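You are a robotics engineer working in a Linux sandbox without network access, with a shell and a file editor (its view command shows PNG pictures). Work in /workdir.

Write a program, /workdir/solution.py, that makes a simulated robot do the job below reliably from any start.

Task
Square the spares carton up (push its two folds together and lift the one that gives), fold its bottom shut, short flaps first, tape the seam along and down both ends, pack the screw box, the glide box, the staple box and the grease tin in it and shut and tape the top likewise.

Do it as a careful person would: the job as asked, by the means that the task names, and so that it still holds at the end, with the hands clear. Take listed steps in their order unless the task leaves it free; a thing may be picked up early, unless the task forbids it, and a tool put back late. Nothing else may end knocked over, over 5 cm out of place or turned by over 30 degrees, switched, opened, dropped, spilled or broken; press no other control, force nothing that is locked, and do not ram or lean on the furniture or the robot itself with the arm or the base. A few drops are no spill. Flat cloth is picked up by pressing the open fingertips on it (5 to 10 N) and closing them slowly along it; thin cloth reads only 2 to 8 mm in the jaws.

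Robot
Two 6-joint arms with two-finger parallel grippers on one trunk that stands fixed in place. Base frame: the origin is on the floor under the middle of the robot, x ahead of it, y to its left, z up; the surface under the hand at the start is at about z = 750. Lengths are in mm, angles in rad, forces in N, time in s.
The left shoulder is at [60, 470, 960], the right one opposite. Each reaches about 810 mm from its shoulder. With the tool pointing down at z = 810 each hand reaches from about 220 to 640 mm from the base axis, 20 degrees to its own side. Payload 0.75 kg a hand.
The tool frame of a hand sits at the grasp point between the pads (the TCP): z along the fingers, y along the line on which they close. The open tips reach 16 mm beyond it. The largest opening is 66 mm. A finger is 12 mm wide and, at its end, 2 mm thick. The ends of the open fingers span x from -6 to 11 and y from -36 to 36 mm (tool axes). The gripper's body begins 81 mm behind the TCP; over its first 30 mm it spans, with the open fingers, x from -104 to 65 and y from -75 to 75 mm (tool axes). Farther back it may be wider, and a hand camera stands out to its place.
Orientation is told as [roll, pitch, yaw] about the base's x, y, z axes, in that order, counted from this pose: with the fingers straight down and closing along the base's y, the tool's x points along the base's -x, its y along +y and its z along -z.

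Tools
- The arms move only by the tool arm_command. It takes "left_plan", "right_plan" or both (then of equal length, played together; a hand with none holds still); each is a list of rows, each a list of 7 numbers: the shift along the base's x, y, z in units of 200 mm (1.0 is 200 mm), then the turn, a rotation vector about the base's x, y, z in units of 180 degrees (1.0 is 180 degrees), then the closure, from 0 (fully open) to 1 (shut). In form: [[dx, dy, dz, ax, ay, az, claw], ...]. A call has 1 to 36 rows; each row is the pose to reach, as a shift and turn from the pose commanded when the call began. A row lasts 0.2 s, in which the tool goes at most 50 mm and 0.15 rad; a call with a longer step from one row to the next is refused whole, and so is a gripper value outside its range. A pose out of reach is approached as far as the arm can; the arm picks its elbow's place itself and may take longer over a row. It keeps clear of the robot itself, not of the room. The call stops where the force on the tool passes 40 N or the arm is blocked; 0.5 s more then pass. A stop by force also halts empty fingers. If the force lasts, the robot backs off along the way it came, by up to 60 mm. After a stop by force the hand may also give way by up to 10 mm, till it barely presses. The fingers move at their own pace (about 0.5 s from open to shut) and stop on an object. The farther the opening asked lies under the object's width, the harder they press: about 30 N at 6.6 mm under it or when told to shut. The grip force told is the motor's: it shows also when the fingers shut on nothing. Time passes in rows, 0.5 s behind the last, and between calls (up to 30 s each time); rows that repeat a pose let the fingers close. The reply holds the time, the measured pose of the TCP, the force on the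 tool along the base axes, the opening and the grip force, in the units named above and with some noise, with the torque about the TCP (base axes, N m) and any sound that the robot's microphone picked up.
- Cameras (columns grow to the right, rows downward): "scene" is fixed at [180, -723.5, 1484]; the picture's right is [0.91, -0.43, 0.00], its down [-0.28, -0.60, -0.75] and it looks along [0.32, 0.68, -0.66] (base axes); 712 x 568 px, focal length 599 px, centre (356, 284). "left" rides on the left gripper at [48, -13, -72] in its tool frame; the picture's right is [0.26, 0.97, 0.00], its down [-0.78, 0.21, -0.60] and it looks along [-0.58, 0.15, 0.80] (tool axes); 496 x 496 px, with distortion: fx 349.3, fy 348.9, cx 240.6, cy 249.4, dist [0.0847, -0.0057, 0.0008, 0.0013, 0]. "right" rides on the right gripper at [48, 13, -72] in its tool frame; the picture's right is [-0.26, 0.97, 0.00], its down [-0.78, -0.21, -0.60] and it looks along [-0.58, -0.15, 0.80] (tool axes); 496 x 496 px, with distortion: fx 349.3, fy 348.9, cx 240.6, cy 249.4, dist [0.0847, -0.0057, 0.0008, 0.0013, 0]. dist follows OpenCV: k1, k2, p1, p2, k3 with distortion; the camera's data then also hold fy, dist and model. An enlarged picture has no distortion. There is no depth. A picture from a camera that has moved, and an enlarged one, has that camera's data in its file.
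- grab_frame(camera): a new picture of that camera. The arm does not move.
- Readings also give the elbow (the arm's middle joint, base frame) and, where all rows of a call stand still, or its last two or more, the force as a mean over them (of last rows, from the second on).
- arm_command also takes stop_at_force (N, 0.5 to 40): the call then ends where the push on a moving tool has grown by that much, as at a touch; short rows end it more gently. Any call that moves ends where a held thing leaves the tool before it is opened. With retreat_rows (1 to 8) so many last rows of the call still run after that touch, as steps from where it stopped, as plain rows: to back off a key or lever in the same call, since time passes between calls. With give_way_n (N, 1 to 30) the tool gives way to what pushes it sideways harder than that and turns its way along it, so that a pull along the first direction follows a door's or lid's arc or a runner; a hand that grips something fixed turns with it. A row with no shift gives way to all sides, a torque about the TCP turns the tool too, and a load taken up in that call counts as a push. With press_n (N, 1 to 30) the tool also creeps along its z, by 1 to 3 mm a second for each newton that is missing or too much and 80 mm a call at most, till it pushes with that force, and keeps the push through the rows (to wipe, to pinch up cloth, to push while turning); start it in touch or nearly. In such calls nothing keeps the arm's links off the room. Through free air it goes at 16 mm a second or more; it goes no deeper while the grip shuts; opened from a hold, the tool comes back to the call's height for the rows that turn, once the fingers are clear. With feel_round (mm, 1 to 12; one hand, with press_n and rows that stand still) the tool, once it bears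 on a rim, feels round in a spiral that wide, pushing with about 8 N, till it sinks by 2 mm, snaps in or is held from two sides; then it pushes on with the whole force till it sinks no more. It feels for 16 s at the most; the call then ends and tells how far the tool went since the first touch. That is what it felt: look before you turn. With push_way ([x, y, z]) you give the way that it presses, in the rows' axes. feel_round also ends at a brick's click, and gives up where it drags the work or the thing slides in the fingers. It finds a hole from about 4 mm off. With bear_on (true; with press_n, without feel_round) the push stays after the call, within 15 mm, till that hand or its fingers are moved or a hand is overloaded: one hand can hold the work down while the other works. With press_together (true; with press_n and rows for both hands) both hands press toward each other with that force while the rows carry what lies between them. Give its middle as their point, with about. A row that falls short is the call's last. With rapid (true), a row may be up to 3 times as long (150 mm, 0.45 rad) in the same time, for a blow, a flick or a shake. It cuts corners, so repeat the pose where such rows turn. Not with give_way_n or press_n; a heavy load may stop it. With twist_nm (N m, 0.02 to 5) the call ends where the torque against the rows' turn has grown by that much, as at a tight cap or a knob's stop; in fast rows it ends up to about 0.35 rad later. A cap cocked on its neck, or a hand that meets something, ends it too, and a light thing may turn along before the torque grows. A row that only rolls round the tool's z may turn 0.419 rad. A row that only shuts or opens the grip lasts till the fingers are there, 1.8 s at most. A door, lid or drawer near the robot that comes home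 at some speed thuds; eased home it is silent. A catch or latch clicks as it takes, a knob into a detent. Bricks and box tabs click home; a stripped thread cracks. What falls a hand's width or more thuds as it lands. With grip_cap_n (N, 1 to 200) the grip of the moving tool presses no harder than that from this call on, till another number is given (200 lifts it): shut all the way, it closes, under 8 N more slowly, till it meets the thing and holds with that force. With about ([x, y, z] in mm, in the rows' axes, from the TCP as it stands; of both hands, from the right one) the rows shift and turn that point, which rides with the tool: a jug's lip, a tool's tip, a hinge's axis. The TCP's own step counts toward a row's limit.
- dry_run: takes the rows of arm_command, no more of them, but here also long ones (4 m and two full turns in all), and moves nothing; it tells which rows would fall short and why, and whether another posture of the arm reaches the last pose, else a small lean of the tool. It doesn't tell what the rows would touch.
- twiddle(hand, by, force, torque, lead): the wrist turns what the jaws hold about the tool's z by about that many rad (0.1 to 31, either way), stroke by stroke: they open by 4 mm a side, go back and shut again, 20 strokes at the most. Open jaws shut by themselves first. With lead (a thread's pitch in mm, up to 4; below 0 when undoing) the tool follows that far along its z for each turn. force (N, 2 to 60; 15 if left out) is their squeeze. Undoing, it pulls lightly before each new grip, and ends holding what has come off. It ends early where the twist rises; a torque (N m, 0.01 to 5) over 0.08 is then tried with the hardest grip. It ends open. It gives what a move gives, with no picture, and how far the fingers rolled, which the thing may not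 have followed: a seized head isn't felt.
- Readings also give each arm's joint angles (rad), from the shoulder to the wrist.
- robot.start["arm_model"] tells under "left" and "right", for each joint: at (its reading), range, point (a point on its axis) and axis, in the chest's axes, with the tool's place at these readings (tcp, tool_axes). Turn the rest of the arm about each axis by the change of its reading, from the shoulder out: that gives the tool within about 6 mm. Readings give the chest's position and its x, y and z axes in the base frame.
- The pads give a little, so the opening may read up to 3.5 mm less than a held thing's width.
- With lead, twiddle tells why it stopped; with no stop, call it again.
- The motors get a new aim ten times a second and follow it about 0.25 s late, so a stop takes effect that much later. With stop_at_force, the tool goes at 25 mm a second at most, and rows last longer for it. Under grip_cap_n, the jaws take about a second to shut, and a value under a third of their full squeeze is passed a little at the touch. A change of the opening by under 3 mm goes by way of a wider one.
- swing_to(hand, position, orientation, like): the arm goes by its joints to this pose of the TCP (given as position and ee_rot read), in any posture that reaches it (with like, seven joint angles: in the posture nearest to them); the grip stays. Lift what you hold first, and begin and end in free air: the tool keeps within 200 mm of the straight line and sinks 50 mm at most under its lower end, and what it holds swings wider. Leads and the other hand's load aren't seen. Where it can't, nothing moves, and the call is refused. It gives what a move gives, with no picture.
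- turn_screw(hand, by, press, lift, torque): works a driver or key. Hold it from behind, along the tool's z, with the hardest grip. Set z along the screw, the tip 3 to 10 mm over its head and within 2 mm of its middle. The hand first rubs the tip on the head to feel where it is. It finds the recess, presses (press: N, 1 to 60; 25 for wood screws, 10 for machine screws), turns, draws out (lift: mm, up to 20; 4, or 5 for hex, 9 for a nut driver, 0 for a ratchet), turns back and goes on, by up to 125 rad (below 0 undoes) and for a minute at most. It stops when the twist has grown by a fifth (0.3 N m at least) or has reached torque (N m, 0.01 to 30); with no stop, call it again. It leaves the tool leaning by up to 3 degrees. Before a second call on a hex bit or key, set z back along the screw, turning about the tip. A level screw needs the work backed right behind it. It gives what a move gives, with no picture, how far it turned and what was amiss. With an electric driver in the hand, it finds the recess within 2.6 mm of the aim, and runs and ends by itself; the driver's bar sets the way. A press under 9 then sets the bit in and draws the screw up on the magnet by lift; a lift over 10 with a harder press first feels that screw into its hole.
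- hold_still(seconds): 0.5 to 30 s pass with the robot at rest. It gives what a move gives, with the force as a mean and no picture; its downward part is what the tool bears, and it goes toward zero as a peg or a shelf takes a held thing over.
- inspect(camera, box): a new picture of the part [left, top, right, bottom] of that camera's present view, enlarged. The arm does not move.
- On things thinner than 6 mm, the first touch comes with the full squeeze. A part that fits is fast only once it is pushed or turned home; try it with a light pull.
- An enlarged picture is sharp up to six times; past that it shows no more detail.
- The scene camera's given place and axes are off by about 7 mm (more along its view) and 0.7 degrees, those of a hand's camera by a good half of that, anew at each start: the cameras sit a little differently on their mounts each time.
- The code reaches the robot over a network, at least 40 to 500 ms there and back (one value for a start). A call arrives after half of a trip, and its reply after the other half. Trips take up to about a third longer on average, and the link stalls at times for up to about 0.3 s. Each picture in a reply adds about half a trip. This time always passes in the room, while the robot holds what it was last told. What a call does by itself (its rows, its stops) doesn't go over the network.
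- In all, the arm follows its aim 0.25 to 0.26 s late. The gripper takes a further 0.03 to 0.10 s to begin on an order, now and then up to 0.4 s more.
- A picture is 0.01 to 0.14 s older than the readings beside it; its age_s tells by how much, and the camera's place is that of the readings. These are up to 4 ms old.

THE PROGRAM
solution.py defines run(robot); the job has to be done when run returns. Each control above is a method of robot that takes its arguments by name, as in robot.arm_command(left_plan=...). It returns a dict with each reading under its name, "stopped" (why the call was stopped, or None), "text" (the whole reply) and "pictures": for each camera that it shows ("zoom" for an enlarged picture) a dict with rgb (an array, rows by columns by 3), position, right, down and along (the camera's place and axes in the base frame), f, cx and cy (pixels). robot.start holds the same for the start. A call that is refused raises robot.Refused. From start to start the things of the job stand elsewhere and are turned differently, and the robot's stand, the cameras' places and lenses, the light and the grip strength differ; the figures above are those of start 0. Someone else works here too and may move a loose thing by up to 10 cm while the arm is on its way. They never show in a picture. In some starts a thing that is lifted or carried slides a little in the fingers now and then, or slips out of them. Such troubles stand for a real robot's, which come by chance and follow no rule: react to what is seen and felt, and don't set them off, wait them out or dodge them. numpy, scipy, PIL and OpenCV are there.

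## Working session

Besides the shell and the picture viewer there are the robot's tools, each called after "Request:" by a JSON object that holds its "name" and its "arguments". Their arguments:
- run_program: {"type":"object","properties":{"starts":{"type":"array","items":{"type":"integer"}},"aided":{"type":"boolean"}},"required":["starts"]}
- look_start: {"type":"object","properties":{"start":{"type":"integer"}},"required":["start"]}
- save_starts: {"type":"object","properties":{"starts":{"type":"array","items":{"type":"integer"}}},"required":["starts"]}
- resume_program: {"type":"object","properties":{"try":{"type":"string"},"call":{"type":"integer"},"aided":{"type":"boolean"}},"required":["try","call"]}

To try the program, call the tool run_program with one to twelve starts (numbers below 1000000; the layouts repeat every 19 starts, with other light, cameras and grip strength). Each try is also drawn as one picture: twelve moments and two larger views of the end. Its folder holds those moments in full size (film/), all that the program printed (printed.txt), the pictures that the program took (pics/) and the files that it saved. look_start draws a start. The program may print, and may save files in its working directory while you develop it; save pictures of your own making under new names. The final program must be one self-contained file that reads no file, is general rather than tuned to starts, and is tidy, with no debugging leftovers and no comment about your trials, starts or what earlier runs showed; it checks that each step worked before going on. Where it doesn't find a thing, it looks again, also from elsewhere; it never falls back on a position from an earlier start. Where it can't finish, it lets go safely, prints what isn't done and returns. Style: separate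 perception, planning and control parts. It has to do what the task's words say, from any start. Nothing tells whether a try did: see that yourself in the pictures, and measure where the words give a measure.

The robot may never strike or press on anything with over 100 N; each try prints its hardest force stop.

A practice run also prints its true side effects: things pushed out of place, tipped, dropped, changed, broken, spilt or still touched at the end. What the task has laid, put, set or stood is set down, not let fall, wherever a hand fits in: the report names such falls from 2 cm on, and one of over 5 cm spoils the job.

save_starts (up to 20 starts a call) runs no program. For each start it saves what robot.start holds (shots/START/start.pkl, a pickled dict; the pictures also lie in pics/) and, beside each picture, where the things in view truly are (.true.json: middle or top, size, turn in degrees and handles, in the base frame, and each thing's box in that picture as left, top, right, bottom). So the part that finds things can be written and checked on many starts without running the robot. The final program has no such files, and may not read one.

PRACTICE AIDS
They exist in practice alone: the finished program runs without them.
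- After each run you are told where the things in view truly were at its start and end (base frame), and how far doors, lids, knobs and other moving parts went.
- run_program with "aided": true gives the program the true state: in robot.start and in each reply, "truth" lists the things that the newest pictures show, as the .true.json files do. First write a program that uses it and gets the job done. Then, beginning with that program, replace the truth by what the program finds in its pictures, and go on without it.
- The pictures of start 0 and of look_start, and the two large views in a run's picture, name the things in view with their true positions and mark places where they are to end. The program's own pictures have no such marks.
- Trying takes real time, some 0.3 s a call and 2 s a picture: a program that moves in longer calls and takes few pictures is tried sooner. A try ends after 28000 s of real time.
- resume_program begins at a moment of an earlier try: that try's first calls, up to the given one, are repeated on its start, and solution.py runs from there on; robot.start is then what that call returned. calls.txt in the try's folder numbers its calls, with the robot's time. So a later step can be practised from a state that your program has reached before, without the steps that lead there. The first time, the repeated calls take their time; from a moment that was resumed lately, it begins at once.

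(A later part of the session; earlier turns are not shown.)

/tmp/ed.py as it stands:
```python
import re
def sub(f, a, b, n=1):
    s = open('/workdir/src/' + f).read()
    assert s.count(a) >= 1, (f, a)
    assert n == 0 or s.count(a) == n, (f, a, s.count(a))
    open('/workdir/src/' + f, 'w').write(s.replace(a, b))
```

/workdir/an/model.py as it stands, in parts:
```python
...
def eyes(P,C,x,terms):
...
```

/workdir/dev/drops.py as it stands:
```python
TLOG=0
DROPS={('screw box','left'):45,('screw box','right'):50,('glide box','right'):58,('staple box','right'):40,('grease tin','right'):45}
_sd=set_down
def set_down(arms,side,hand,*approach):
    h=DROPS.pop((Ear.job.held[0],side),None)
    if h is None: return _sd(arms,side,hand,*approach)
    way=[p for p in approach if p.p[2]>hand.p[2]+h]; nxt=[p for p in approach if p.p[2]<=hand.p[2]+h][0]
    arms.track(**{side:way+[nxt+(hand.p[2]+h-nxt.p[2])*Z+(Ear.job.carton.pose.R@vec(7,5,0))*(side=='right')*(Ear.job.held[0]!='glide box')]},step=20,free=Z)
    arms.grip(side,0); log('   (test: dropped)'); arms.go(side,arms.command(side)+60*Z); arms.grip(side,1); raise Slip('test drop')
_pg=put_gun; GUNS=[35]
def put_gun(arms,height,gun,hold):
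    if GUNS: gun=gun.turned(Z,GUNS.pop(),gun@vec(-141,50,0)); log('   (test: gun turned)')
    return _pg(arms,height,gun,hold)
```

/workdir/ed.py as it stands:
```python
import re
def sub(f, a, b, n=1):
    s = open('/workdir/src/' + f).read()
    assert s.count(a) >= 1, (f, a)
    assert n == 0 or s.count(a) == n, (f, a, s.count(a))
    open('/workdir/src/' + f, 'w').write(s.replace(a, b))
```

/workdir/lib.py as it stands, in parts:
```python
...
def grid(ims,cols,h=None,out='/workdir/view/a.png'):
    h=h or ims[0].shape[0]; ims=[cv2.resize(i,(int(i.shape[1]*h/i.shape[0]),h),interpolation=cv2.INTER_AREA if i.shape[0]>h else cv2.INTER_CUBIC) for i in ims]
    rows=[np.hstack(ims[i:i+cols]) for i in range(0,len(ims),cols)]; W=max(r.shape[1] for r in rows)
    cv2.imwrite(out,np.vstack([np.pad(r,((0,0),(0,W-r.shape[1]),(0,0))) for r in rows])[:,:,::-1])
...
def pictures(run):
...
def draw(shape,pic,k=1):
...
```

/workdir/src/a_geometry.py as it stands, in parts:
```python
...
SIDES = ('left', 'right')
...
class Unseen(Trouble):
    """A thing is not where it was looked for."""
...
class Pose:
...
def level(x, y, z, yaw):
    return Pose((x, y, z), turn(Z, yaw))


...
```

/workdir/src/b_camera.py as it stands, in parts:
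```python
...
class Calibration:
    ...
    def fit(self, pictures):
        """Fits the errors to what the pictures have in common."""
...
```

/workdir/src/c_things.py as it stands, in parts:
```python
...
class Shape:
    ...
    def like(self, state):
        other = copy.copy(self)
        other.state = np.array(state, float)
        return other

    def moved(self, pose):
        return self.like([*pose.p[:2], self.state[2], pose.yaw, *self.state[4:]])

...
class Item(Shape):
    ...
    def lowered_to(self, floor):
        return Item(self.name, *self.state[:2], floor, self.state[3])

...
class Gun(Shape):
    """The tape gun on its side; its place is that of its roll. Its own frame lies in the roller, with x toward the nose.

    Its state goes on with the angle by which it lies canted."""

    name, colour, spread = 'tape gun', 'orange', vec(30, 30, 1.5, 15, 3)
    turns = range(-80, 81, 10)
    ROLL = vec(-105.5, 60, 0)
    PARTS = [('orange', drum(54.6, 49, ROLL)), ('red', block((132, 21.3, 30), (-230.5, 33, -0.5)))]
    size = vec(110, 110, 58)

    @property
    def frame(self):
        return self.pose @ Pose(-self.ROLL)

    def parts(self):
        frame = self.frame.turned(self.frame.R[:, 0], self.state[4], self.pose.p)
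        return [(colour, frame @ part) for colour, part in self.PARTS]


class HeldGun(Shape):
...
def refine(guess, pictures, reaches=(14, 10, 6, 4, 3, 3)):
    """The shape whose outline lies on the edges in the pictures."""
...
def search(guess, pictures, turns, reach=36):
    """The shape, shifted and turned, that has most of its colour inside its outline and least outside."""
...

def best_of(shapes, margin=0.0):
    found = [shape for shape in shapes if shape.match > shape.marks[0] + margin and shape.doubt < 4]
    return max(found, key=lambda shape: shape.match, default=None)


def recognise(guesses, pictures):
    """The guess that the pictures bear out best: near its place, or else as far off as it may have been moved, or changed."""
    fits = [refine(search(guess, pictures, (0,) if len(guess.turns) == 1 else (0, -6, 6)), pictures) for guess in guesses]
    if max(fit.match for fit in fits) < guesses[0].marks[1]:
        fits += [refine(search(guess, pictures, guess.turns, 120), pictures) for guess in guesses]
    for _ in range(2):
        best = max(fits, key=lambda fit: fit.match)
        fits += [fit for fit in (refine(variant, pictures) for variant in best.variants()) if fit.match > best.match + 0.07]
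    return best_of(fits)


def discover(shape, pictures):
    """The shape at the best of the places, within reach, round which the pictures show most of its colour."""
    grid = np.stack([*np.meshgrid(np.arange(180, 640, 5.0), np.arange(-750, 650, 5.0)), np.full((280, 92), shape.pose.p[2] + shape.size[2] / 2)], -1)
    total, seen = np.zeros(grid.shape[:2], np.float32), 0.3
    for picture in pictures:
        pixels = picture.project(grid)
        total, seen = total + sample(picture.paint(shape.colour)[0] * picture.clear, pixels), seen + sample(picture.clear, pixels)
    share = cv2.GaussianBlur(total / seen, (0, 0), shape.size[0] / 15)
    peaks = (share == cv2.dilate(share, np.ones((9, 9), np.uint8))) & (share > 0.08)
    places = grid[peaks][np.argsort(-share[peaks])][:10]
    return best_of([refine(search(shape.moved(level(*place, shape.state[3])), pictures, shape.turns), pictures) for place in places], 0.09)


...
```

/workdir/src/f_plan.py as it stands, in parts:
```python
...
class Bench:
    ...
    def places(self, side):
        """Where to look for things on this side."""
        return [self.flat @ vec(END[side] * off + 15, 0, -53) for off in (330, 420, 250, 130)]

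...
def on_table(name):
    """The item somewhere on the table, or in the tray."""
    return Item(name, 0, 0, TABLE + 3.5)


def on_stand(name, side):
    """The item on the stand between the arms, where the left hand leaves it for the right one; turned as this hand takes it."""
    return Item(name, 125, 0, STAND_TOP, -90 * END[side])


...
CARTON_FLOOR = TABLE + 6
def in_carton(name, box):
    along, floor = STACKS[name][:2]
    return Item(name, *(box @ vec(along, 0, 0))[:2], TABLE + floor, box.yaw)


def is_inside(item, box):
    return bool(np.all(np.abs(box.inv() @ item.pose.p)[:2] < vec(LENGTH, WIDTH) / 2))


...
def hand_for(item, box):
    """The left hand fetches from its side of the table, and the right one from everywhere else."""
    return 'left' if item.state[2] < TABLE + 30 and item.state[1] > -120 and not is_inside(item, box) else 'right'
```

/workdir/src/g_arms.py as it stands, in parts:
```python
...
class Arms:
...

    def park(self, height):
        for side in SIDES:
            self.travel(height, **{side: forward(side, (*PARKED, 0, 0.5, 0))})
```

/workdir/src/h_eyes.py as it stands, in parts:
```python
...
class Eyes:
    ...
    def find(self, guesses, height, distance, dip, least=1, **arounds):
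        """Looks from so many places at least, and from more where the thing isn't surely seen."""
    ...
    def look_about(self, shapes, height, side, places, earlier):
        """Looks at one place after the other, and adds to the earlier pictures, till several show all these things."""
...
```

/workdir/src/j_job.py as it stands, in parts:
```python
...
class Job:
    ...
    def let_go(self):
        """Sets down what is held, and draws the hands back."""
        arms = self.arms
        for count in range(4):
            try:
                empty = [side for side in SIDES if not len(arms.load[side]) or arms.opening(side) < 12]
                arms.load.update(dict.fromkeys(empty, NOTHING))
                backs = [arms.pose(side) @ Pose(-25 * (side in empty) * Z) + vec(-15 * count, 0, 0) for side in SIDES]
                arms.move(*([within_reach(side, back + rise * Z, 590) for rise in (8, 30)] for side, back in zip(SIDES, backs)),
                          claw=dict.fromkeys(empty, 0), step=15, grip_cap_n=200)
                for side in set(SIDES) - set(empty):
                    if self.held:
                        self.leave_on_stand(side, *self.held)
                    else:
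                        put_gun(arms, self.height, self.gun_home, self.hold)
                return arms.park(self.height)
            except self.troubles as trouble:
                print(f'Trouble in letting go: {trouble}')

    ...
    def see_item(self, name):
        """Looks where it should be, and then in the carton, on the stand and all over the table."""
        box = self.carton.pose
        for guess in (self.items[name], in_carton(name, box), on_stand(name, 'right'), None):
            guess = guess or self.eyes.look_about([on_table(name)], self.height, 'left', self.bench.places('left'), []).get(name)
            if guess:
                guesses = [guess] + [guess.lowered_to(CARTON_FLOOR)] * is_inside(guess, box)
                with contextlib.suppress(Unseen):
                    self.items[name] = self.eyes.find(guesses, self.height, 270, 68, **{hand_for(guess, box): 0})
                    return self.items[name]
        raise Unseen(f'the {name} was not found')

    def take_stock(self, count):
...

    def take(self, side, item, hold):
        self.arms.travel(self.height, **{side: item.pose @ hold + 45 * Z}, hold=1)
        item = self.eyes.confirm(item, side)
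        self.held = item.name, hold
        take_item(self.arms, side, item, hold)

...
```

```bash
cd /workdir && sed -n '/tape the bottom/,$p' runs/090_start94/log.txt | cut -c1-260 | head -90; cat lib.py; cat sheet.py
```

```text
== tape the bottom 0 t=277 c=141
    see tape gun [445,-522,751,0,-2] m=0.83 d=0.9 | true 444,-518,779 yaw 0.0 t=286 c=143
    conf tape gun [445,-522,750,0,0] m=0.79 d=0.3 | true 444,-518,779 yaw 0.0 t=295 c=146
    take_gun done   t=308 c=151
    hold [-200.7, 33.7, -13.4] [3.0, -0.1, 2.1] t=326 c=158
    see carton [363,-150,749,-50,88,88,88,47,45] m=0.90 d=0.5 So | true 360,-152,874 yaw -49 lw88 lbf88 fbf47 bbf48 rbf88 t=328 c=160
      ~ 344.3 heard: rip
      ~ 346.5 heard: rip, rip
      ~ 353.6 heard: rip
      ~ 362.7 heard: rip, rip, rip
      ~ 366.3 heard: rip
      ~ 377.0 heard: rip
      ~ 378.2 heard: rip
      ~ 379.6 heard: rip
      ~ 382.4 heard: snap
    lay_strip done   t=384 c=186
   (test: gun turned)
    put_gun done   t=410 c=198
    see carton [363,-153,748,-50,88,90,90,90,90] m=0.81 d=0.4 So | true 359,-152,874 yaw -49 lw88 lbf90 fbf90 bbf90 rbf90 t=420 c=203
    cover [1.0, 1.0, 1.0]
    see tape gun [436,-501,750,78,-1] m=0.57 d=0.8 | true 435,-498,779 yaw 34.0 t=428 c=205
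    see tape gun [436,-502,749,34,-2] m=0.87 d=0.5 | true 435,-498,779 yaw 34.0 t=430 c=207
== put the tape gun back 0 t=430 c=207
    see tape gun [436,-502,748,34,-2] m=0.84 d=0.7 | true 435,-498,779 yaw 34.0 t=434 c=209
    conf tape gun [435,-502,749,34,0] m=0.72 d=0.4 | true 435,-498,779 yaw 34.0 t=441 c=211
    take_gun done   t=454 c=216
    put_gun done   t=469 c=225
    see carton [362,-152,748,-50,87,90,90,89,90] m=0.86 d=0.4 So | true 359,-152,874 yaw -49 lw88 lbf90 fbf90 bbf90 rbf90 t=480 c=230
    cover [1.0, 1.0, 1.0]
    see tape gun [445,-523,749,86,-2] m=0.61 d=1.0 | true 442,-519,779 yaw -1.0 t=487 c=232
    see tape gun [445,-523,748,74,-1] m=0.59 d=0.8 | true 442,-519,779 yaw -1.0 t=490 c=234
== put the tape gun back 1 t=490 c=234
    see tape gun [445,-523,749,146,-1] m=0.60 d=0.9 | true 442,-519,779 yaw -1.0 t=493 c=236
    see tape gun [445,-523,748,76,0] m=0.57 d=0.7 | true 442,-519,779 yaw -1.0 t=495 c=238
   TROUBLE Unseen('the tape gun is not where it was seen') t=500 c=240 @ confirm:1303 < fetch_gun:1729 < put_gun_back:1738
     t=500 | l p=283,30,1144 e=2,-2,-3 a=0.2 F=0,0,1 o=65.7 | r p=446,-620,826 e=-1,1,-3 a=0.6 F=2,-1,4 o=65.8
    see carton [362,-153,748,-50,87,90,90,89,89] m=0.82 d=0.4 So | true 359,-152,874 yaw -49 lw88 lbf90 fbf90 bbf90 rbf90 t=518 c=247
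    cover [1.0, 1.0, 1.0]
    see tape gun [445,-523,749,-1,-1] m=0.85 d=0.9 | true 442,-519,779 yaw -1.0 t=526 c=249
== lay it on its side 0 t=526 c=249
    carry done   t=562 c=262
    see carton [365,-139,750,-87,91,0,-5,0,0] m=0.82 d=0.4 Lc | true 361,-140,828 yaw -86 lw88 lbf90 fbf90 bbf90 rbf90 t=576 c=269
== stand it upright 0 t=576 c=269
    carry done   t=610 c=281
    see carton [364,-137,748,-89,93,-2,-2,1,-1] m=0.77 d=0.4 Sc | true 360,-136,800 yaw -88 lw88 lbf90 fbf90 bbf90 rbf90 t=624 c=288
== place it for packing 0 t=624 c=288
    slide done   t=641 c=295
    see carton [365,-147,747,-52,92,-5,-4,0,0] m=0.79 d=0.4 Sc | true 362,-146,800 yaw -52 lw88 lbf90 fbf90 bbf90 rbf90 t=644 c=299
== open its flaps wide 0 t=644 c=299
    splay_long_flaps done   t=656 c=304
    see carton [364,-150,747,-53,92,-5,-4,-20,-17] m=0.80 d=0.4 Sc | true 360,-149,800 yaw -53 lw88 lbf90 fbf90 ftf-19 bbf90 btf-17 rbf90 t=660 c=308
== pack the screw box 0 t=660 c=308
    see screw box [459,281,753,19] m=0.78 d=0.8 | true 449,282,771 yaw 199 t=666 c=310
    conf screw box [461,282,753,-161] m=0.75 d=0.2 | true 449,282,771 yaw 199 t=670 c=312
   TROUBLE Slip('the left hand does not hold it') t=677 c=317 @ check_grip:1465 < take_item:1531 < take:1762 < pack:1776 < <lambda>:1591
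     t=677 | l p=462,281,857 e=0,0,1 a=0.0 F=0,0,-8 o=0.1 | r p=393,-345,1077 e=1,1,4 a=1.0 F=5,0,-1 o=66.0
    see carton [364,-150,747,-53,92,-5,-4,-20,-17] m=0.79 d=0.4 Sc | true 360,-149,800 yaw -53 lw88 lbf90 fbf90 ftf-19 bbf90 btf-17 rbf90 t=691 c=324
== pack the screw box 1 t=691 c=324
    see screw box [462,277,752,18] m=0.78 d=0.8 | true 452,278,771 yaw 199 t=698 c=326
    conf screw box [463,278,752,-161] m=0.74 d=0.2 | true 452,278,771 yaw 199 t=702 c=328
   (test: dropped)
   TROUBLE Slip('test drop') t=718 c=338 @ set_down:1964 < leave_on_stand:1768 < pack:1777 < <lambda>:1591
     t=718 | l p=125,0,972 e=0,0,1 a=0.3 F=1,-5,-4 o=0.1 | r p=393,-349,1074 e=3,1,2 a=0.4 F=-2,-1,-1 o=66.0
    see carton [364,-151,747,-53,92,-5,-4,-20,-17] m=0.80 d=0.4 Sc | true 360,-149,800 yaw -53 lw88 lbf90 fbf90 ftf-19 bbf90 btf-17 rbf90 t=733 c=345
== pack the screw box 2 t=733 c=345
      ! stopped 739.5 stopped in row 18 (right hand): the force on the tool passed its limit at 40 N (the readings are from after the stop) (h
   TROUBLE Trouble('stopped in row 18 (right hand): the force on the tool passed its limit at 40 N (the readings are from after the stop) (hand on the other arm) t=740 c=346 @ move:1194 < travel:1219 < views:1274 < find:1282 < see_item:1659 < pack:1774 < <lamb
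     t=740 | l p=299,46,1069 e=0,0,0 a=0.0 F=4,-5,3 o=65.8 | r p=214,-91,1036 e=0,0,0 a=0.0 F=1,3,1 o=66.0
    see carton [364,-150,747,-53,92,-5,-4,-20,-17] m=0.81 d=0.4 Sc | true 360,-149,800 yaw -53 lw88 lbf90 fbf90 ftf-19 bbf90 btf-17 rbf90 t=757 c=357
END t=770 c=360
import os; os.environ['OMP_NUM_THREADS']=os.environ['OPENBLAS_NUM_THREADS']='1'
import glob,pickle,json,time,sys
for f in sorted(glob.glob('/workdir/src/*.py')): exec(compile(open(f).read(),f,'exec'))
np.set_printoptions(precision=2,suppress=True,linewidth=200)
def trace(side, ways, show=True, n=8, flipped=False):
    q0=None; worst=9; fast=0
    for i,(a,b) in enumerate(zip(ways[:1]+ways[:-1],ways)):
        for s in np.linspace(0,1,n+1)[1:]:
            P=a.toward(b,s); q=posture(side,P,flipped)
            if q0 is not None: fast=max(fast,np.abs(q-q0).max())
            q0=q; worst=min(worst,leeway(side,P,flipped))
        if show: print(i,P.p.round(),round(stretch(side,P)),q)
    return round(worst,2),round(fast,2)
def grid(ims,cols,h=None,out='/workdir/view/a.png'):
    h=h or ims[0].shape[0]; ims=[cv2.resize(i,(int(i.shape[1]*h/i.shape[0]),h),interpolation=cv2.INTER_AREA if i.shape[0]>h else cv2.INTER_CUBIC) for i in ims]
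    rows=[np.hstack(ims[i:i+cols]) for i in range(0,len(ims),cols)]; W=max(r.shape[1] for r in rows)
    cv2.imwrite(out,np.vstack([np.pad(r,((0,0),(0,W-r.shape[1]),(0,0))) for r in rows])[:,:,::-1])
def records(run):
    out=[]; fh=open(glob.glob(f'/workdir/runs/{run}*/rec.pkl')[0],'rb')
    while True:
        try: out.append(pickle.load(fh))
        except EOFError: return out
def pictures(run):
    out=[]; R=records(run); C=Calibration(pickle.load(open(glob.glob(f'/workdir/runs/{run}*/start.pkl')[0],'rb'))); C.assume(R[-1][4] if len(R[-1][4])==34 else np.c_[R[-1][4][:24].reshape(2,12),np.zeros((2,5))].ravel()/C.SPREAD)
    last=None
    for i,(name,k,r,sent,err) in enumerate(R):
        if 'left_joint angles' in r: last=r
        for n,p in r.get('pictures',{}).items():
            side=k['camera']
            if side not in SIDES or last is None: continue
            q=posture(side,camera_pose(p)@C.mount[side].inv(),joint_angles(last,side)[4]<0)
            P=Picture({**p,'rgb':cv2.imdecode(p['rgb'],1)},side,q,last[side+'_opening']); P.reply=r; P.cal=C; P.call=i; P.last=last
            P.truth={t['name'].replace('spares carton ', ''): t for t in r.get('truth', [])}; out.append(P)
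    try: C._balance(out[:16])
    except Exception: pass
    C.cast={s:np.nan_to_num(c,nan=1) for s,c in C.cast.items()}
    for P in out: C.place(P)
    return out
def draw(shape,pic,k=1):
    im=cv2.resize(pic.rgb,None,fx=k,fy=k,interpolation=cv2.INTER_CUBIC); im[cv2.resize(pic.clear,None,fx=k,fy=k)<.5]//=2; im[cv2.resize(pic.clear,None,fx=k,fy=k)<.5,2]+=40
    for sh in shape if isinstance(shape,list) else [shape]:
        if sh is None: continue
        parts=sh.parts(); o=Outline(parts,pic)
        if len(o.rows)==0: continue
        g,pl=o.edges(parts,3)
        for p,gg,w in zip(pic.project(o.points(parts)),g,pl): cv2.circle(im,tuple(np.round(((p+.5)*k-.5)*4).astype(int)),5,(0,255,0) if w>.5 and abs(gg)<2.2 else (255,0,255),-1,shift=2)
    return im
def survey_of(run):
    A=pictures(run); C=A[0].cal; f=f'/workdir/an/e_{run}.pkl'
    if os.path.exists(f): C.assume(pickle.load(open(f,'rb')))
    T={}
    for p in A: C.place(p); T.update(p.truth)
    return A,T
def true_item(T,n):
    t=T[n]; return Item(n,*t['centre'][:2],t['foot_top_z'][0],t['yaw']+90*(t['size'][1]>t['size'][0]))
def crop(im,c,r):
    c=np.nan_to_num(c)
    x,y=int(np.clip(c[0]-r,0,im.shape[1]-2*r)),int(np.clip(c[1]-r,0,im.shape[0]-2*r)); return im[y:y+2*r,x:x+2*r]
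import sys
from PIL import Image, ImageDraw
def sheet(files,out,cols=3,h=500):
    ims=[Image.open(f).convert('RGB') for f in files]
    ims=[i.resize((int(i.width*h/i.height),h),Image.LANCZOS) for i in ims]
    rows=[ims[i:i+cols] for i in range(0,len(ims),cols)]
    W=max(sum(i.width for i in r) for r in rows)
    S=Image.new('RGB',(W,h*len(rows)))
    k=0
    for j,r in enumerate(rows):
        x=0
        for i in r:
            S.paste(i,(x,j*h)); ImageDraw.Draw(S).text((x+3,j*h+3),files[k].split('/')[-1],fill=(0,255,0)); x+=i.width;k+=1
    S.save(out)
if __name__=='__main__':
    sheet(sys.argv[3:],'/workdir/view/a.png',int(sys.argv[1]),int(sys.argv[2]))
```

```bash
cd /workdir && cat > an/g1.py <<'E'
from lib import *
P=pictures('090_start95')
P=[p for p in P if p.side=='right']
G=Gun(499,-571,750,0,-2)
ims=[]
sel=[p for p in P if 415<p.last['t']<430]
for p in sel:
    print(p.last['t'])
r=recognise([G],sel[:1]); print(r.state,r.match)
t=refine(Gun(492,-545,750,35,0),sel[:1]); print(t.state,t.match)
for k in (1,2,3):
    t2=refine(Gun(492,-545,750,35,0),sel[:k]); print(k,t2.state,t2.match)
grid([draw(r,p) for p in sel]+[draw(t,p) for p in sel],3,440)
E
./py an/g1.py
```

```text
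421.4
423.7
427.2Traceback (most recent call last):
  File "/workdir/an/g1.py", line 9, in <module>
    r=recognise([G],sel[:1]); print(r.state,r.match)
                                    ^^^^^^^
AttributeError: 'NoneType' object has no attribute 'state'
```

View /workdir/view/a.png

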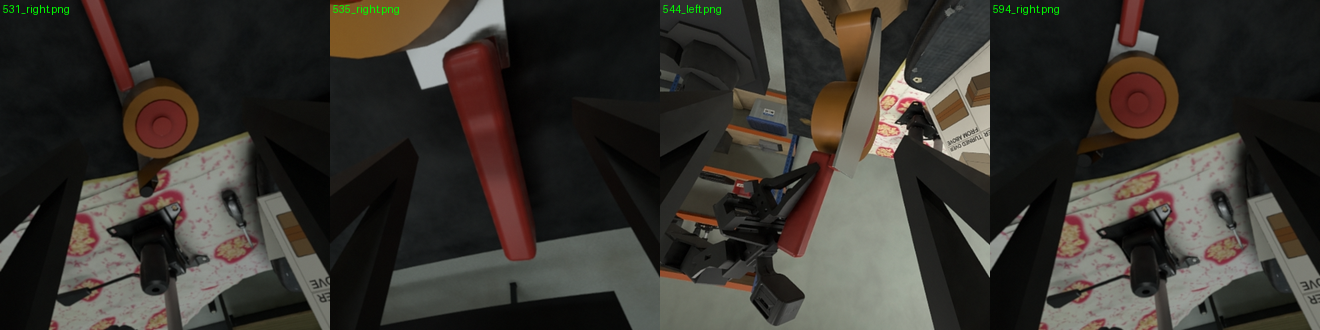

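```bash
cd /workdir && cat > an/g1.py <<'E'
from lib import *
P=pictures('090_start95')
P=[p for p in P if p.side=='right']
G=Gun(499,-571,750,0,-2)
sel=[p for p in P if 415<p.last['t']<430]
r=refine(search(G,sel[:1],G.turns,120),sel[:1]); print(r.state,r.match)
t=refine(Gun(492,-545,750,35,0),sel[:1]); print(t.state,t.match)
for k in (1,2,3):
    t2=refine(Gun(492,-545,750,35,0),sel[:k]); print(k,t2.state,t2.match)
    r2=refine(search(G,sel[:k],G.turns,120),sel[:k]); print(k,r2.state,r2.match)
grid([draw(r,p) for p in sel]+[draw(t,p) for p in sel],3,440)
E
./py an/g1.py
```

```text
[ 491.52 -545.42  749.68   81.85   -1.21] 0.5495674623095471
[ 491.88 -545.45  748.78   35.46   -1.33] 0.8505518090633946
1 [ 491.88 -545.45  748.78   35.46   -1.33] 0.8505518090633946
1 [ 491.52 -545.42  749.68   81.85   -1.21] 0.5495674623095471
2 [ 491.7  -545.64  748.6    35.46   -1.94] 0.8549765045338489
2 [ 491.31 -545.61  749.64   73.67   -1.41] 0.5432611552277052
3 [ 491.8  -545.51  748.59   35.44   -1.92] 0.8714792458616065
3 [ 491.38 -545.47  749.62   81.69   -1.59] 0.5222866781629049
```

View /workdir/view/a.png

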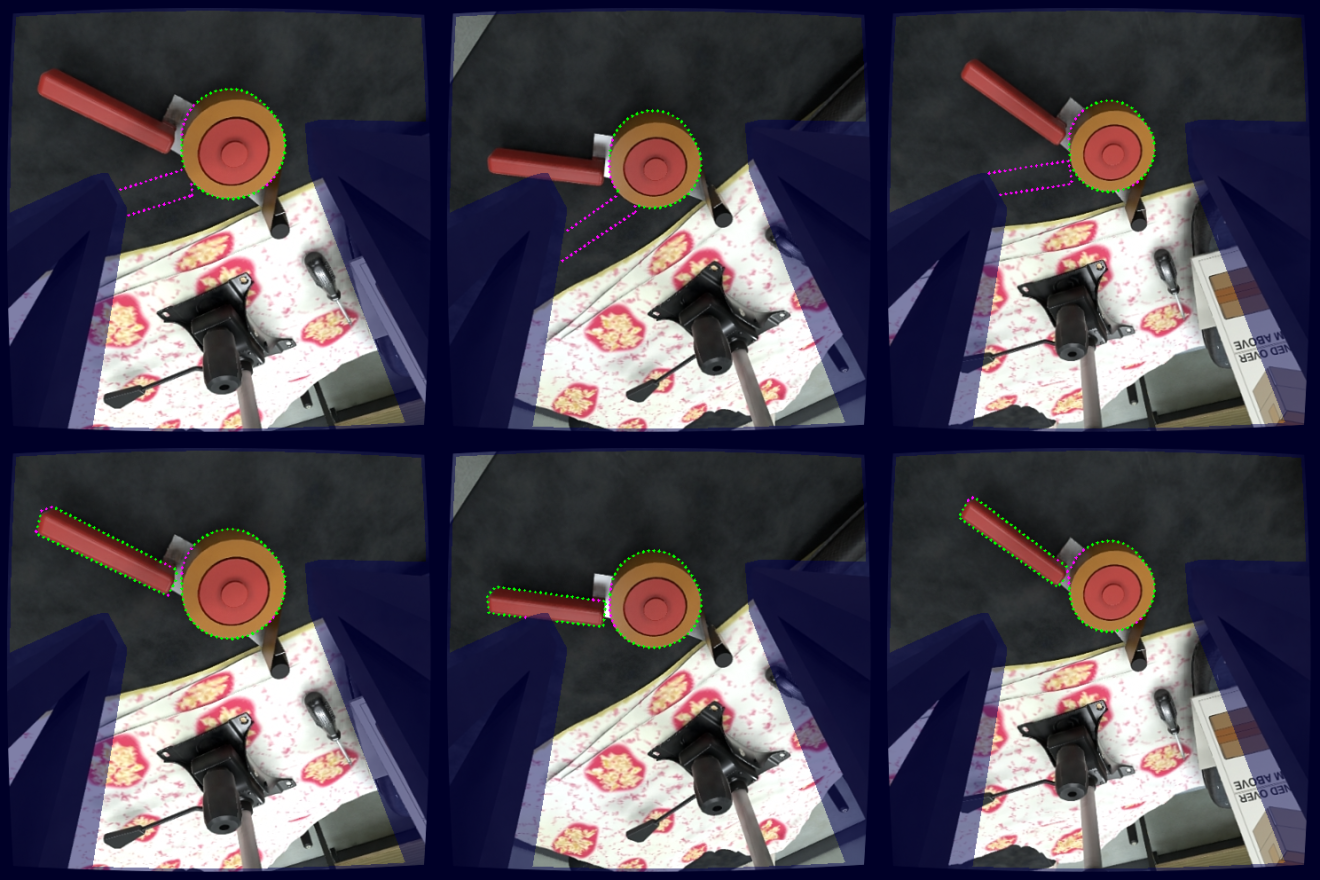

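```bash
cd /workdir && cat an/gunfit.py; grep -h "see tape gun\|conf tape gun\|disc tape gun" runs/08[0-9]*/log.txt | awk '{for(i=1;i<=NF;i++) if($i ~ /^m=/) print $1, substr($i,3)}' | sort | awk '{a[$1]=a[$1]" "$2} END{for(k in a) print k, a[k]}' | cut -c1-400; cat src/a_geometry.py | sed -n 1,177p
```

```text
from lib import *
import re
for d in sys.argv[1:]:
    P=pictures(d); L=open(f'runs/{d}/log.txt').read().split('\n'); out=[]
    for l in L:
        m=re.search(r'(conf|see) (tape gun|\w+ box|grease tin) \[([-\d,]+)\] m=(\S+).*c=(\d+)',l)
        if m:
            st=list(map(float,m[3].split(','))); k=int(m[5]); Q=[q for q in P if q.call==k-1]
            if not Q: continue
            g=Gun(*st[:2],TABLE,st[3],0) if 'gun' in m[2] else Item(m[2],*st)
            f=refine(g,Q); out.append('%s%s %s>%.2f%s'%(m[1][0],m[2][:3],m[4][1:],f.match,'(%.0f)'%f.state[4] if 'gun' in m[2] else ''))
    print(d,' '.join(out))
    T={}
    for p in P[:20]: T.update(p.truth)
    print('   disc',[(n[:3],round(float(getattr(discover(Item(n,0,0,TABLE+3.5),P[:17]),'match',0)),2)) for n in ITEMS])
see  0.60 0.60 0.61 0.61 0.64 0.64 0.67 0.68 0.68 0.73 0.74 0.74 0.75 0.77 0.82 0.82 0.83 0.83 0.83 0.83 0.83 0.83 0.83 0.83 0.83 0.83 0.83 0.83 0.84 0.84 0.84 0.84 0.84 0.84 0.84 0.84 0.84 0.84 0.84 0.84 0.84 0.84 0.84 0.84 0.84 0.84 0.84 0.84 0.84 0.84 0.85 0.85 0.85 0.85 0.85 0.85 0.85 0.85 0.85 0.85 0.85 0.85 0.85 0.85 0.85 0.85 0.85 0.85 0.85 0.85 0.85 0.85 0.85 0.85 0.85 0.85 0.85 0.86 0.86 
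disc  0.74 0.77 0.77 0.78 0.78 0.78 0.78 0.79 0.79 0.79 0.80 0.81 0.81 0.81 0.82 0.83 0.83 0.83 0.83 0.83 0.85 0.85 0.85 0.85 0.85 0.86 0.86 0.86 0.87 0.87 0.87 0.88 0.88 0.90
conf  0.44 0.47 0.49 0.51 0.57 0.60 0.64 0.67 0.67 0.67 0.68 0.68 0.68 0.68 0.68 0.69 0.69 0.69 0.69 0.70 0.70 0.70 0.70 0.70 0.71 0.71 0.71 0.71 0.73 0.73 0.74 0.74 0.74 0.74 0.74 0.74 0.75 0.75 0.75 0.75 0.75 0.75 0.75 0.76 0.76 0.76 0.76 0.77 0.77 0.77 0.78 0.78 0.78 0.78 0.80 0.81
import contextlib
import copy
import functools
import itertools
import math
from types import SimpleNamespace

import cv2
import numpy as np
from scipy.spatial.transform import Rotation

# ======================================================================================
# Geometry. Lengths are in mm; angles are in degrees, but for joints and rotation vectors.
# ======================================================================================

X, Y, Z = np.eye(3)
TABLE = 750.0
TOOL_DOWN = np.diag([-1.0, 1.0, -1.0])
SIDES = ('left', 'right')
END = {'left': -1, 'right': 1}


class Trouble(Exception):
    """A step has not worked."""


class Unseen(Trouble):
    """A thing is not where it was looked for."""


class Slip(Trouble):
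    """A held thing has left the fingers."""


def vec(*values):
    return np.array(values, float)


def unit(v):
    return np.asarray(v, float) / np.linalg.norm(v, axis=-1, keepdims=True)


def sin(degrees):
    return math.sin(math.radians(degrees))


def cos(degrees):
    return math.cos(math.radians(degrees))


def bearing(v):
    return math.degrees(math.atan2(v[1], v[0]))


def wrap(angle, period=360):
    return (angle + period / 2) % period - period / 2


def spin(vector):
    return cv2.Rodrigues(np.asarray(vector, float))[0]


def turn(axis, degrees):
    return spin(unit(axis) * math.radians(degrees))


def rotvec(R):
    return Rotation.from_matrix(R).as_rotvec()


def aim(z, y):
    """Tool axes with the fingers along z that close as nearly along y as they can."""
    z = unit(z)
    x = unit(np.cross(y, z))
    return np.column_stack([x, np.cross(z, x), z])


class Pose:
    def __init__(self, p=(0, 0, 0), R=np.eye(3)):
        self.p, self.R = np.array(p, float), np.array(R, float)

    def __matmul__(self, other):
        if isinstance(other, Pose):
            return Pose(self.p + self.R @ other.p, self.R @ other.R)
        return np.asarray(other, float) @ self.R.T + self.p

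    def __add__(self, shift):
        return Pose(self.p + shift, self.R)

    def __sub__(self, shift):
        return Pose(self.p - shift, self.R)

    @property
    def yaw(self):
        return bearing(self.R[:, 0])

    def inv(self):
        return Pose(-self.R.T @ self.p, self.R.T)

    def turned(self, axis, degrees, about):
        Q = turn(axis, degrees)
        return Pose(about + Q @ (self.p - about), Q @ self.R)

    def toward(self, other, share):
        return Pose(self.p + share * (other.p - self.p), spin(share * rotvec(other.R @ self.R.T)) @ self.R)

    def gap(self, other):
        return np.linalg.norm(other.p - self.p), np.linalg.norm(rotvec(other.R @ self.R.T))


def level(x, y, z, yaw):
    return Pose((x, y, z), turn(Z, yaw))


def tool_with(spot, at, R):
    """The tool pose with axes R that has this spot of the tool at this place."""
    return Pose(at - R @ np.asarray(spot, float), R)


# ======================================================================================
# Arm model
# ======================================================================================

SHOULDER = {'left': vec(60, 470, 960), 'right': vec(60, -470, 960)}
UPPER_ARM, FOREARM, HAND = math.hypot(59.5, 300), 300.0, 199.7
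STIFFNESS = vec(72, 480, 420, 36, 75, 12)
JOINT_RANGE = np.array([[-3.05, 3.05], [-1.815, 1.22], [0.035, 3.1], [-3.05, 3.05], [-1.83, 2.2], [-3.05, 3.05]])


def forward(side, q):
    m = END[side]
    upper = spin(m * q[0] * Z) @ spin(q[1] * Y)
    fore = upper @ spin((q[2] - math.pi / 2) * Y)
    L = fore @ spin(m * q[3] * X) @ spin(q[4] * Y) @ spin(m * q[5] * X)
    wrist = SHOULDER[side] + upper @ vec(59.5, 0, 300) + FOREARM * fore[:, 0]
    return Pose(wrist + HAND * L[:, 0], np.column_stack([-L[:, 2], L[:, 1], L[:, 0]]))


def stretch(side, pose):
    return np.linalg.norm(pose.p - HAND * pose.R[:, 2] - SHOULDER[side])


def within_reach(side, pose, most=603.0):
    arm = pose.p - HAND * pose.R[:, 2] - SHOULDER[side]
    return pose - arm * max(0, 1 - most / np.linalg.norm(arm))


def posture(side, pose, flipped=False):
    """The joint angles, elbow up, that come nearest to this pose; a flipped wrist is bent the other way."""
    w = within_reach(side, pose).p - HAND * pose.R[:, 2] - SHOULDER[side]
    d = np.linalg.norm(w)
    waist, rise = math.atan2(w[1], w[0]), math.asin(w[2] / d)
    upper = rise + math.acos((UPPER_ARM ** 2 + d * d - FOREARM ** 2) / (2 * UPPER_ARM * d))
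    fore = math.acos((FOREARM ** 2 + d * d - UPPER_ARM ** 2) / (2 * FOREARM * d)) - rise
    lean = math.atan2(300, 59.5) - upper
    W = (spin(waist * Z) @ spin(fore * Y)).T @ np.column_stack([pose.R[:, 2], pose.R[:, 1], -pose.R[:, 0]])
    s, m = -1 if flipped else 1, END[side]
    roll, pitch = math.atan2(s * W[1, 0], -s * W[2, 0]), s * math.acos(np.clip(W[0, 0], -1, 1))
    return vec(m * waist, lean, fore - lean + math.pi / 2, m * roll, pitch, m * math.atan2(s * W[0, 1], s * W[0, 2]))


def leeway(side, pose, flipped=False):
    """How far, in rad, this pose is from a joint's stop, a straight wrist and a straight elbow."""
    q = posture(side, pose, flipped)
    stops = np.min(np.minimum(q - JOINT_RANGE[:, 0], JOINT_RANGE[:, 1] - q))
    return min(stops, abs(q[4]) - 0.1, (603 - stretch(side, pose)) / 100)


def pushing(side, pose, force, spot=(0, 0, 0)):
    """The command under which the soft arm, held at this pose, pushes with this force at this spot of the tool."""
    q = posture(side, pose)
    at = forward(side, q) @ spot
    torque = vec(*((forward(side, q + 1e-4 * e) @ spot - at) @ force / 0.1 for e in np.eye(6)))
    q = q + torque / STIFFNESS
    return forward(side, np.r_[q[0], min(q[1], JOINT_RANGE[1, 1]), max(q[2], 0.3), q[3:]])
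```

```bash
cd /workdir && cp -r src old/src_090 && cat > /tmp/e.py <<'E'
from ed import sub
sub('c_things.py',"""    turns = range(-80, 81, 10)
""","")
sub('c_things.py',"""        return self.pose @ Pose(-self.ROLL)

""","""        return self.pose @ Pose(-self.ROLL)

    def variants(self):
        \"\"\"A poor match may be that of the roll alone.\"\"\"
        return [self.like(self.state + (0, 0, 0, angle, 0)) for angle in range(-176, 180, 8) if self.match < self.marks[1]]

""")
sub('c_things.py',"""def best_of(shapes, margin=0.0):
    found = [shape for shape in shapes if shape.match > shape.marks[0] + margin and shape.doubt < 4]
    return max(found, key=lambda shape: shape.match, default=None)
""","""def best_of(fits, pictures, margin=0.0):
    \"\"\"The best of these fits, or a clearly better variant of it, provided that it counts as found.\"\"\"
    for _ in range(2 if fits else 0):
        best = max(fits, key=lambda fit: fit.match)
        fits += [fit for fit in (refine(variant, pictures) for variant in best.variants()) if fit.match > best.match + 0.07]
    found = [fit for fit in fits if fit.match > fit.marks[0] + margin and fit.doubt < 4]
    return max(found, key=lambda fit: fit.match, default=None)
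""")
sub('c_things.py',"""    for _ in range(2):
        best = max(fits, key=lambda fit: fit.match)
        fits += [fit for fit in (refine(variant, pictures) for variant in best.variants()) if fit.match > best.match + 0.07]
    return best_of(fits)
""","""    return best_of(fits, pictures)
""")
sub('c_things.py',"""    return best_of([refine(search(shape.moved(level(*place, shape.state[3])), pictures, shape.turns), pictures) for place in places], 0.09)
""","""    guesses = [shape.moved(level(*place, shape.state[3])) for place in places]
    return best_of([refine(search(guess, pictures, shape.turns), pictures) for guess in guesses], pictures, 0.09)
""")
E
./py /tmp/e.py; cat > an/g1.py <<'E'
from lib import *
for run,t0,t1,G in (('090_start95',415,430,Gun(499,-571,750,0,-2)),('090_start94',425,431,Gun(445,-522,750,0,0)),('090_start94',485,496,Gun(435,-502,749,34,0)),('090_start96',400,800,None)):
    P=[p for p in pictures(run) if p.side=='right' and t0<p.last['t']<t1]
    for p in P:
        g=G
        if g is None:
            if 'red tape gun' not in p.truth: continue
            g=Gun(*p.truth['red tape gun']['centre'][:2],750,0,0)
        t=time.time(); r=recognise([g],[p]); print(run,p.last['t'],None if r is None else (r.state,round(r.match,2)),p.truth.get('red tape gun',{}).get('yaw'),'%.1fs'%(time.time()-t))
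E
./py an/g1.py | cut -c1-150 | head -40; sed -n '/square the carton/,/stand it/p' runs/090_start96/log.txt | cut -c1-250;  sed -n '/test: gun/,$p' runs/090_start96/log.txt | cut -c1-200 | head -20
```

```text
090_start95 421.4 (array([ 491.94, -545.45,  748.6 ,   35.46,   -1.44]), np.float64(0.87)) 35.0 1.3s
090_start95 423.7 (array([ 491.27, -545.73,  748.96,   35.52,   -2.59]), np.float64(0.82)) 35.0 0.2s
090_start95 427.2 (array([ 491.79, -545.14,  749.22,   35.42,   -1.62]), np.float64(0.87)) 35.0 0.2s
090_start94 428.2 (array([ 436.35, -501.26,  748.99,   33.65,   -1.16]), np.float64(0.85)) 34.0 0.2s
090_start94 430.5 (array([ 436.  , -501.84,  749.01,   33.63,   -1.46]), np.float64(0.89)) 34.0 0.2s
090_start94 486.7 (array([ 444.47, -523.29,  749.17,   -1.55,   -0.92]), np.float64(0.84)) -1.0 0.2s
090_start94 489.5 (array([ 445.13, -523.3 ,  748.29,   -1.48,   -1.64]), np.float64(0.89)) -1.0 1.3s
090_start94 492.6 (array([ 444.11, -523.4 ,  749.17,   -1.49,   -1.08]), np.float64(0.85)) -1.0 0.2s
090_start94 495.4 (array([ 444.64, -523.31,  748.11,   -1.46,   -1.72]), np.float64(0.88)) -1.0 1.3s
090_start96 481.9 (array([ 478.2 , -552.45,  746.91,   34.65,   -1.4 ]), np.float64(0.84)) 35.0 1.3s
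090_start96 484.3 (array([ 477.49, -552.3 ,  748.31,   34.59,   -2.78]), np.float64(0.79)) 35.0 0.2s
090_start96 487.9 (array([ 477.9 , -552.55,  747.97,   34.61,   -1.4 ]), np.float64(0.87)) 35.0 1.2s
090_start96 512.1 (array([ 478.13, -552.33,  746.99,   34.68,   -1.34]), np.float64(0.85)) 35.0 1.3s
090_start96 514.5 (array([ 477.5 , -552.47,  748.24,   34.6 ,   -2.58]), np.float64(0.79)) 35.0 0.2s
090_start96 518.0 (array([ 477.41, -552.68,  748.66,   34.6 ,   -1.35]), np.float64(0.84)) 35.0 0.2s
090_start96 542.2 (array([ 478.29, -552.64,  746.97,   34.64,   -1.54]), np.float64(0.84)) 35.0 1.3s
090_start96 544.5 (array([ 477.4 , -552.37,  748.36,   34.59,   -2.82]), np.float64(0.79)) 35.0 0.2s
090_start96 547.7 (array([ 477.6 , -552.77,  748.05,   34.61,   -1.92]), np.float64(0.83)) 35.0 0.2s
090_start96 554.5 None 35.0 0.9s
090_start96 601.8 (array([ 486.85, -576.71,  748.78,   -1.26,   -1.84]), np.float64(0.83)) -1.0 0.1s
090_start96 604.8 (array([ 486.89, -576.81,  748.48,   -1.26,   -2.2 ]), np.float64(0.72)) -1.0 2.3s
090_start96 608.4 (array([ 486.59, -577.01,  749.33,   -1.17,   -2.19]), np.float64(0.86)) -1.0 0.1s
== square the carton up 0 t=74 c=33
   TROUBLE Trouble('the fold has not given') t=107 c=53 @ lift_fold:1353 < square_up:1687
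     t=107 | l p=379,-21,773 e=-3,0,-2 a=0.9 F=11,-14,-5 o=0.0 | r p=381,-400,788 e=-3,2,-2 a=0.8 F=1,0,-6 o=66.1
    see carton [384,-225,750,-91,2,0,0,0,0] m=0.94 d=0.4 Lo | true 390,-224,756 yaw -91  t=124 c=60
== square the carton up 1 t=124 c=60
    lift_fold done  [1.5, -1.7] t=153 c=78
    overbend done   t=169 c=84
    see carton [379,-159,749,-90,78,0,-3,0,0] m=0.84 d=0.4 Lo | true 386,-158,828 yaw -90 lw79 t=176 c=88
== stand it bottom up 0 t=176 c=88
   (test: gun turned)
    put_gun done   t=464 c=225
    see carton [370,-162,748,-51,87,90,90,90,90] m=0.85 d=0.4 So | true 376,-160,874 yaw -51 fbf90 lbf90 lw87 bbf90 rbf91 t=474 c=230
    cover [1.0, 1.0, 1.0]
    see tape gun [478,-552,748,83,-1] m=0.57 d=0.8 | true 485,-549,779 yaw 35.0 t=482 c=232
    see NOTHING tape gun [488,-575,748,0,-1] m=0.85 d=0.9 t=484 c=234
    see NOTHING tape gun [488,-575,748,0,-1] m=0.85 d=0.9 t=488 c=236
    see carton [370,-162,748,-51,87,90,90,89,89] m=0.84 d=0.4 So | true 376,-160,874 yaw -51 fbf90 lbf90 lw87 bbf90 rbf91 t=504 c=242
    cover [1.0, 1.0, 1.0]
    see tape gun [478,-552,748,83,-1] m=0.58 d=0.8 | true 485,-549,779 yaw 35.0 t=512 c=244
    see NOTHING tape gun [488,-575,748,0,-1] m=0.85 d=0.9 t=514 c=246
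    see NOTHING tape gun [488,-575,748,0,-1] m=0.85 d=0.9 t=518 c=248
    see carton [370,-162,748,-51,87,90,90,89,89] m=0.85 d=0.4 So | true 376,-160,874 yaw -51 fbf90 lbf90 lw87 bbf90 rbf91 t=534 c=254
    cover [1.0, 1.0, 1.0]
    see tape gun [478,-553,748,82,-1] m=0.58 d=0.9 | true 485,-549,779 yaw 35.0 t=542 c=256
    see tape gun [478,-553,747,83,-1] m=0.56 d=0.7 | true 485,-549,779 yaw 35.0 t=544 c=258
== put the tape gun back 2 t=544 c=258
    see tape gun [479,-553,746,35,-2] m=0.84 d=0.7 | true 485,-549,779 yaw 35.0 t=548 c=260
    conf tape gun [478,-553,745,35,0] m=0.68 d=0.4 | true 485,-549,779 yaw 35.0 t=554 c=262
    take_gun done   t=568 c=267
```

```bash
cd /workdir && cat > /tmp/e.py <<'E'
from ed import sub
sub('a_geometry.py',"""END = {'left': -1, 'right': 1}
""","""END, OTHER = {'left': -1, 'right': 1}, {'left': 'right', 'right': 'left'}
""")
sub('g_arms.py',"""    def park(self, height):
        for side in SIDES:
""","""    def park(self, height, *sides):
        for side in sides:
""")
sub('j_job.py',"return arms.park(self.height)","return arms.park(self.height, *SIDES)")
sub('j_job.py',"""        for guess in (self.items[name], in_carton(name, box), on_stand(name, 'right'), None):
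            guess = guess or self.eyes.look_about([on_table(name)], self.height, 'left', self.bench.places('left'), []).get(name)
            if guess:
                guesses = [guess] + [guess.lowered_to(CARTON_FLOOR)] * is_inside(guess, box)
                with contextlib.suppress(Unseen):
                    self.items[name] = self.eyes.find(guesses, self.height, 270, 68, **{hand_for(guess, box): 0})
                    return self.items[name]
        raise Unseen(f'the {name} was not found')
""","""        for guess in (self.items[name], in_carton(name, box), on_stand(name, 'right')):
            with contextlib.suppress(Unseen):
                return self.see_item_at(guess)
        self.arms.park(self.height, 'right')
        found = self.eyes.look_about([on_table(name)], self.height, 'left', self.bench.places('left'), [])
        return self.see_item_at(found.get(name, self.items[name]))

    def see_item_at(self, guess):
        \"\"\"Looks with the hand that is to take it, while the other one keeps out of its way.\"\"\"
        side, inside = hand_for(guess, self.carton.pose), is_inside(guess, self.carton.pose)
        self.arms.park(self.height, OTHER[side])
        self.items[guess.name] = self.eyes.find([guess] + inside * [guess.lowered_to(CARTON_FLOOR)], self.height, 270, 68, **{side: 0})
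        return self.items[guess.name]
""")
sub('j_job.py',"""    def take(self, side, item, hold):
""","""    def take(self, side, item, hold):
        self.arms.park(self.height, OTHER[side])
""")
E
./py /tmp/e.py; grep -n "park" src/*.py dev/*.py | head -20; echo "Job.TRIES=6" >> dev/drops.py; ./b.sh dev/spy.py dev/drops.py && echo built
```

```text
src/g_arms.py:149:    def park(self, height, *sides):
src/j_job.py:91:                return arms.park(self.height, *SIDES)
src/j_job.py:106:        self.arms.park(self.height, 'right')
src/j_job.py:113:        self.arms.park(self.height, OTHER[side])
src/j_job.py:213:        self.arms.park(self.height, OTHER[side])
built
```

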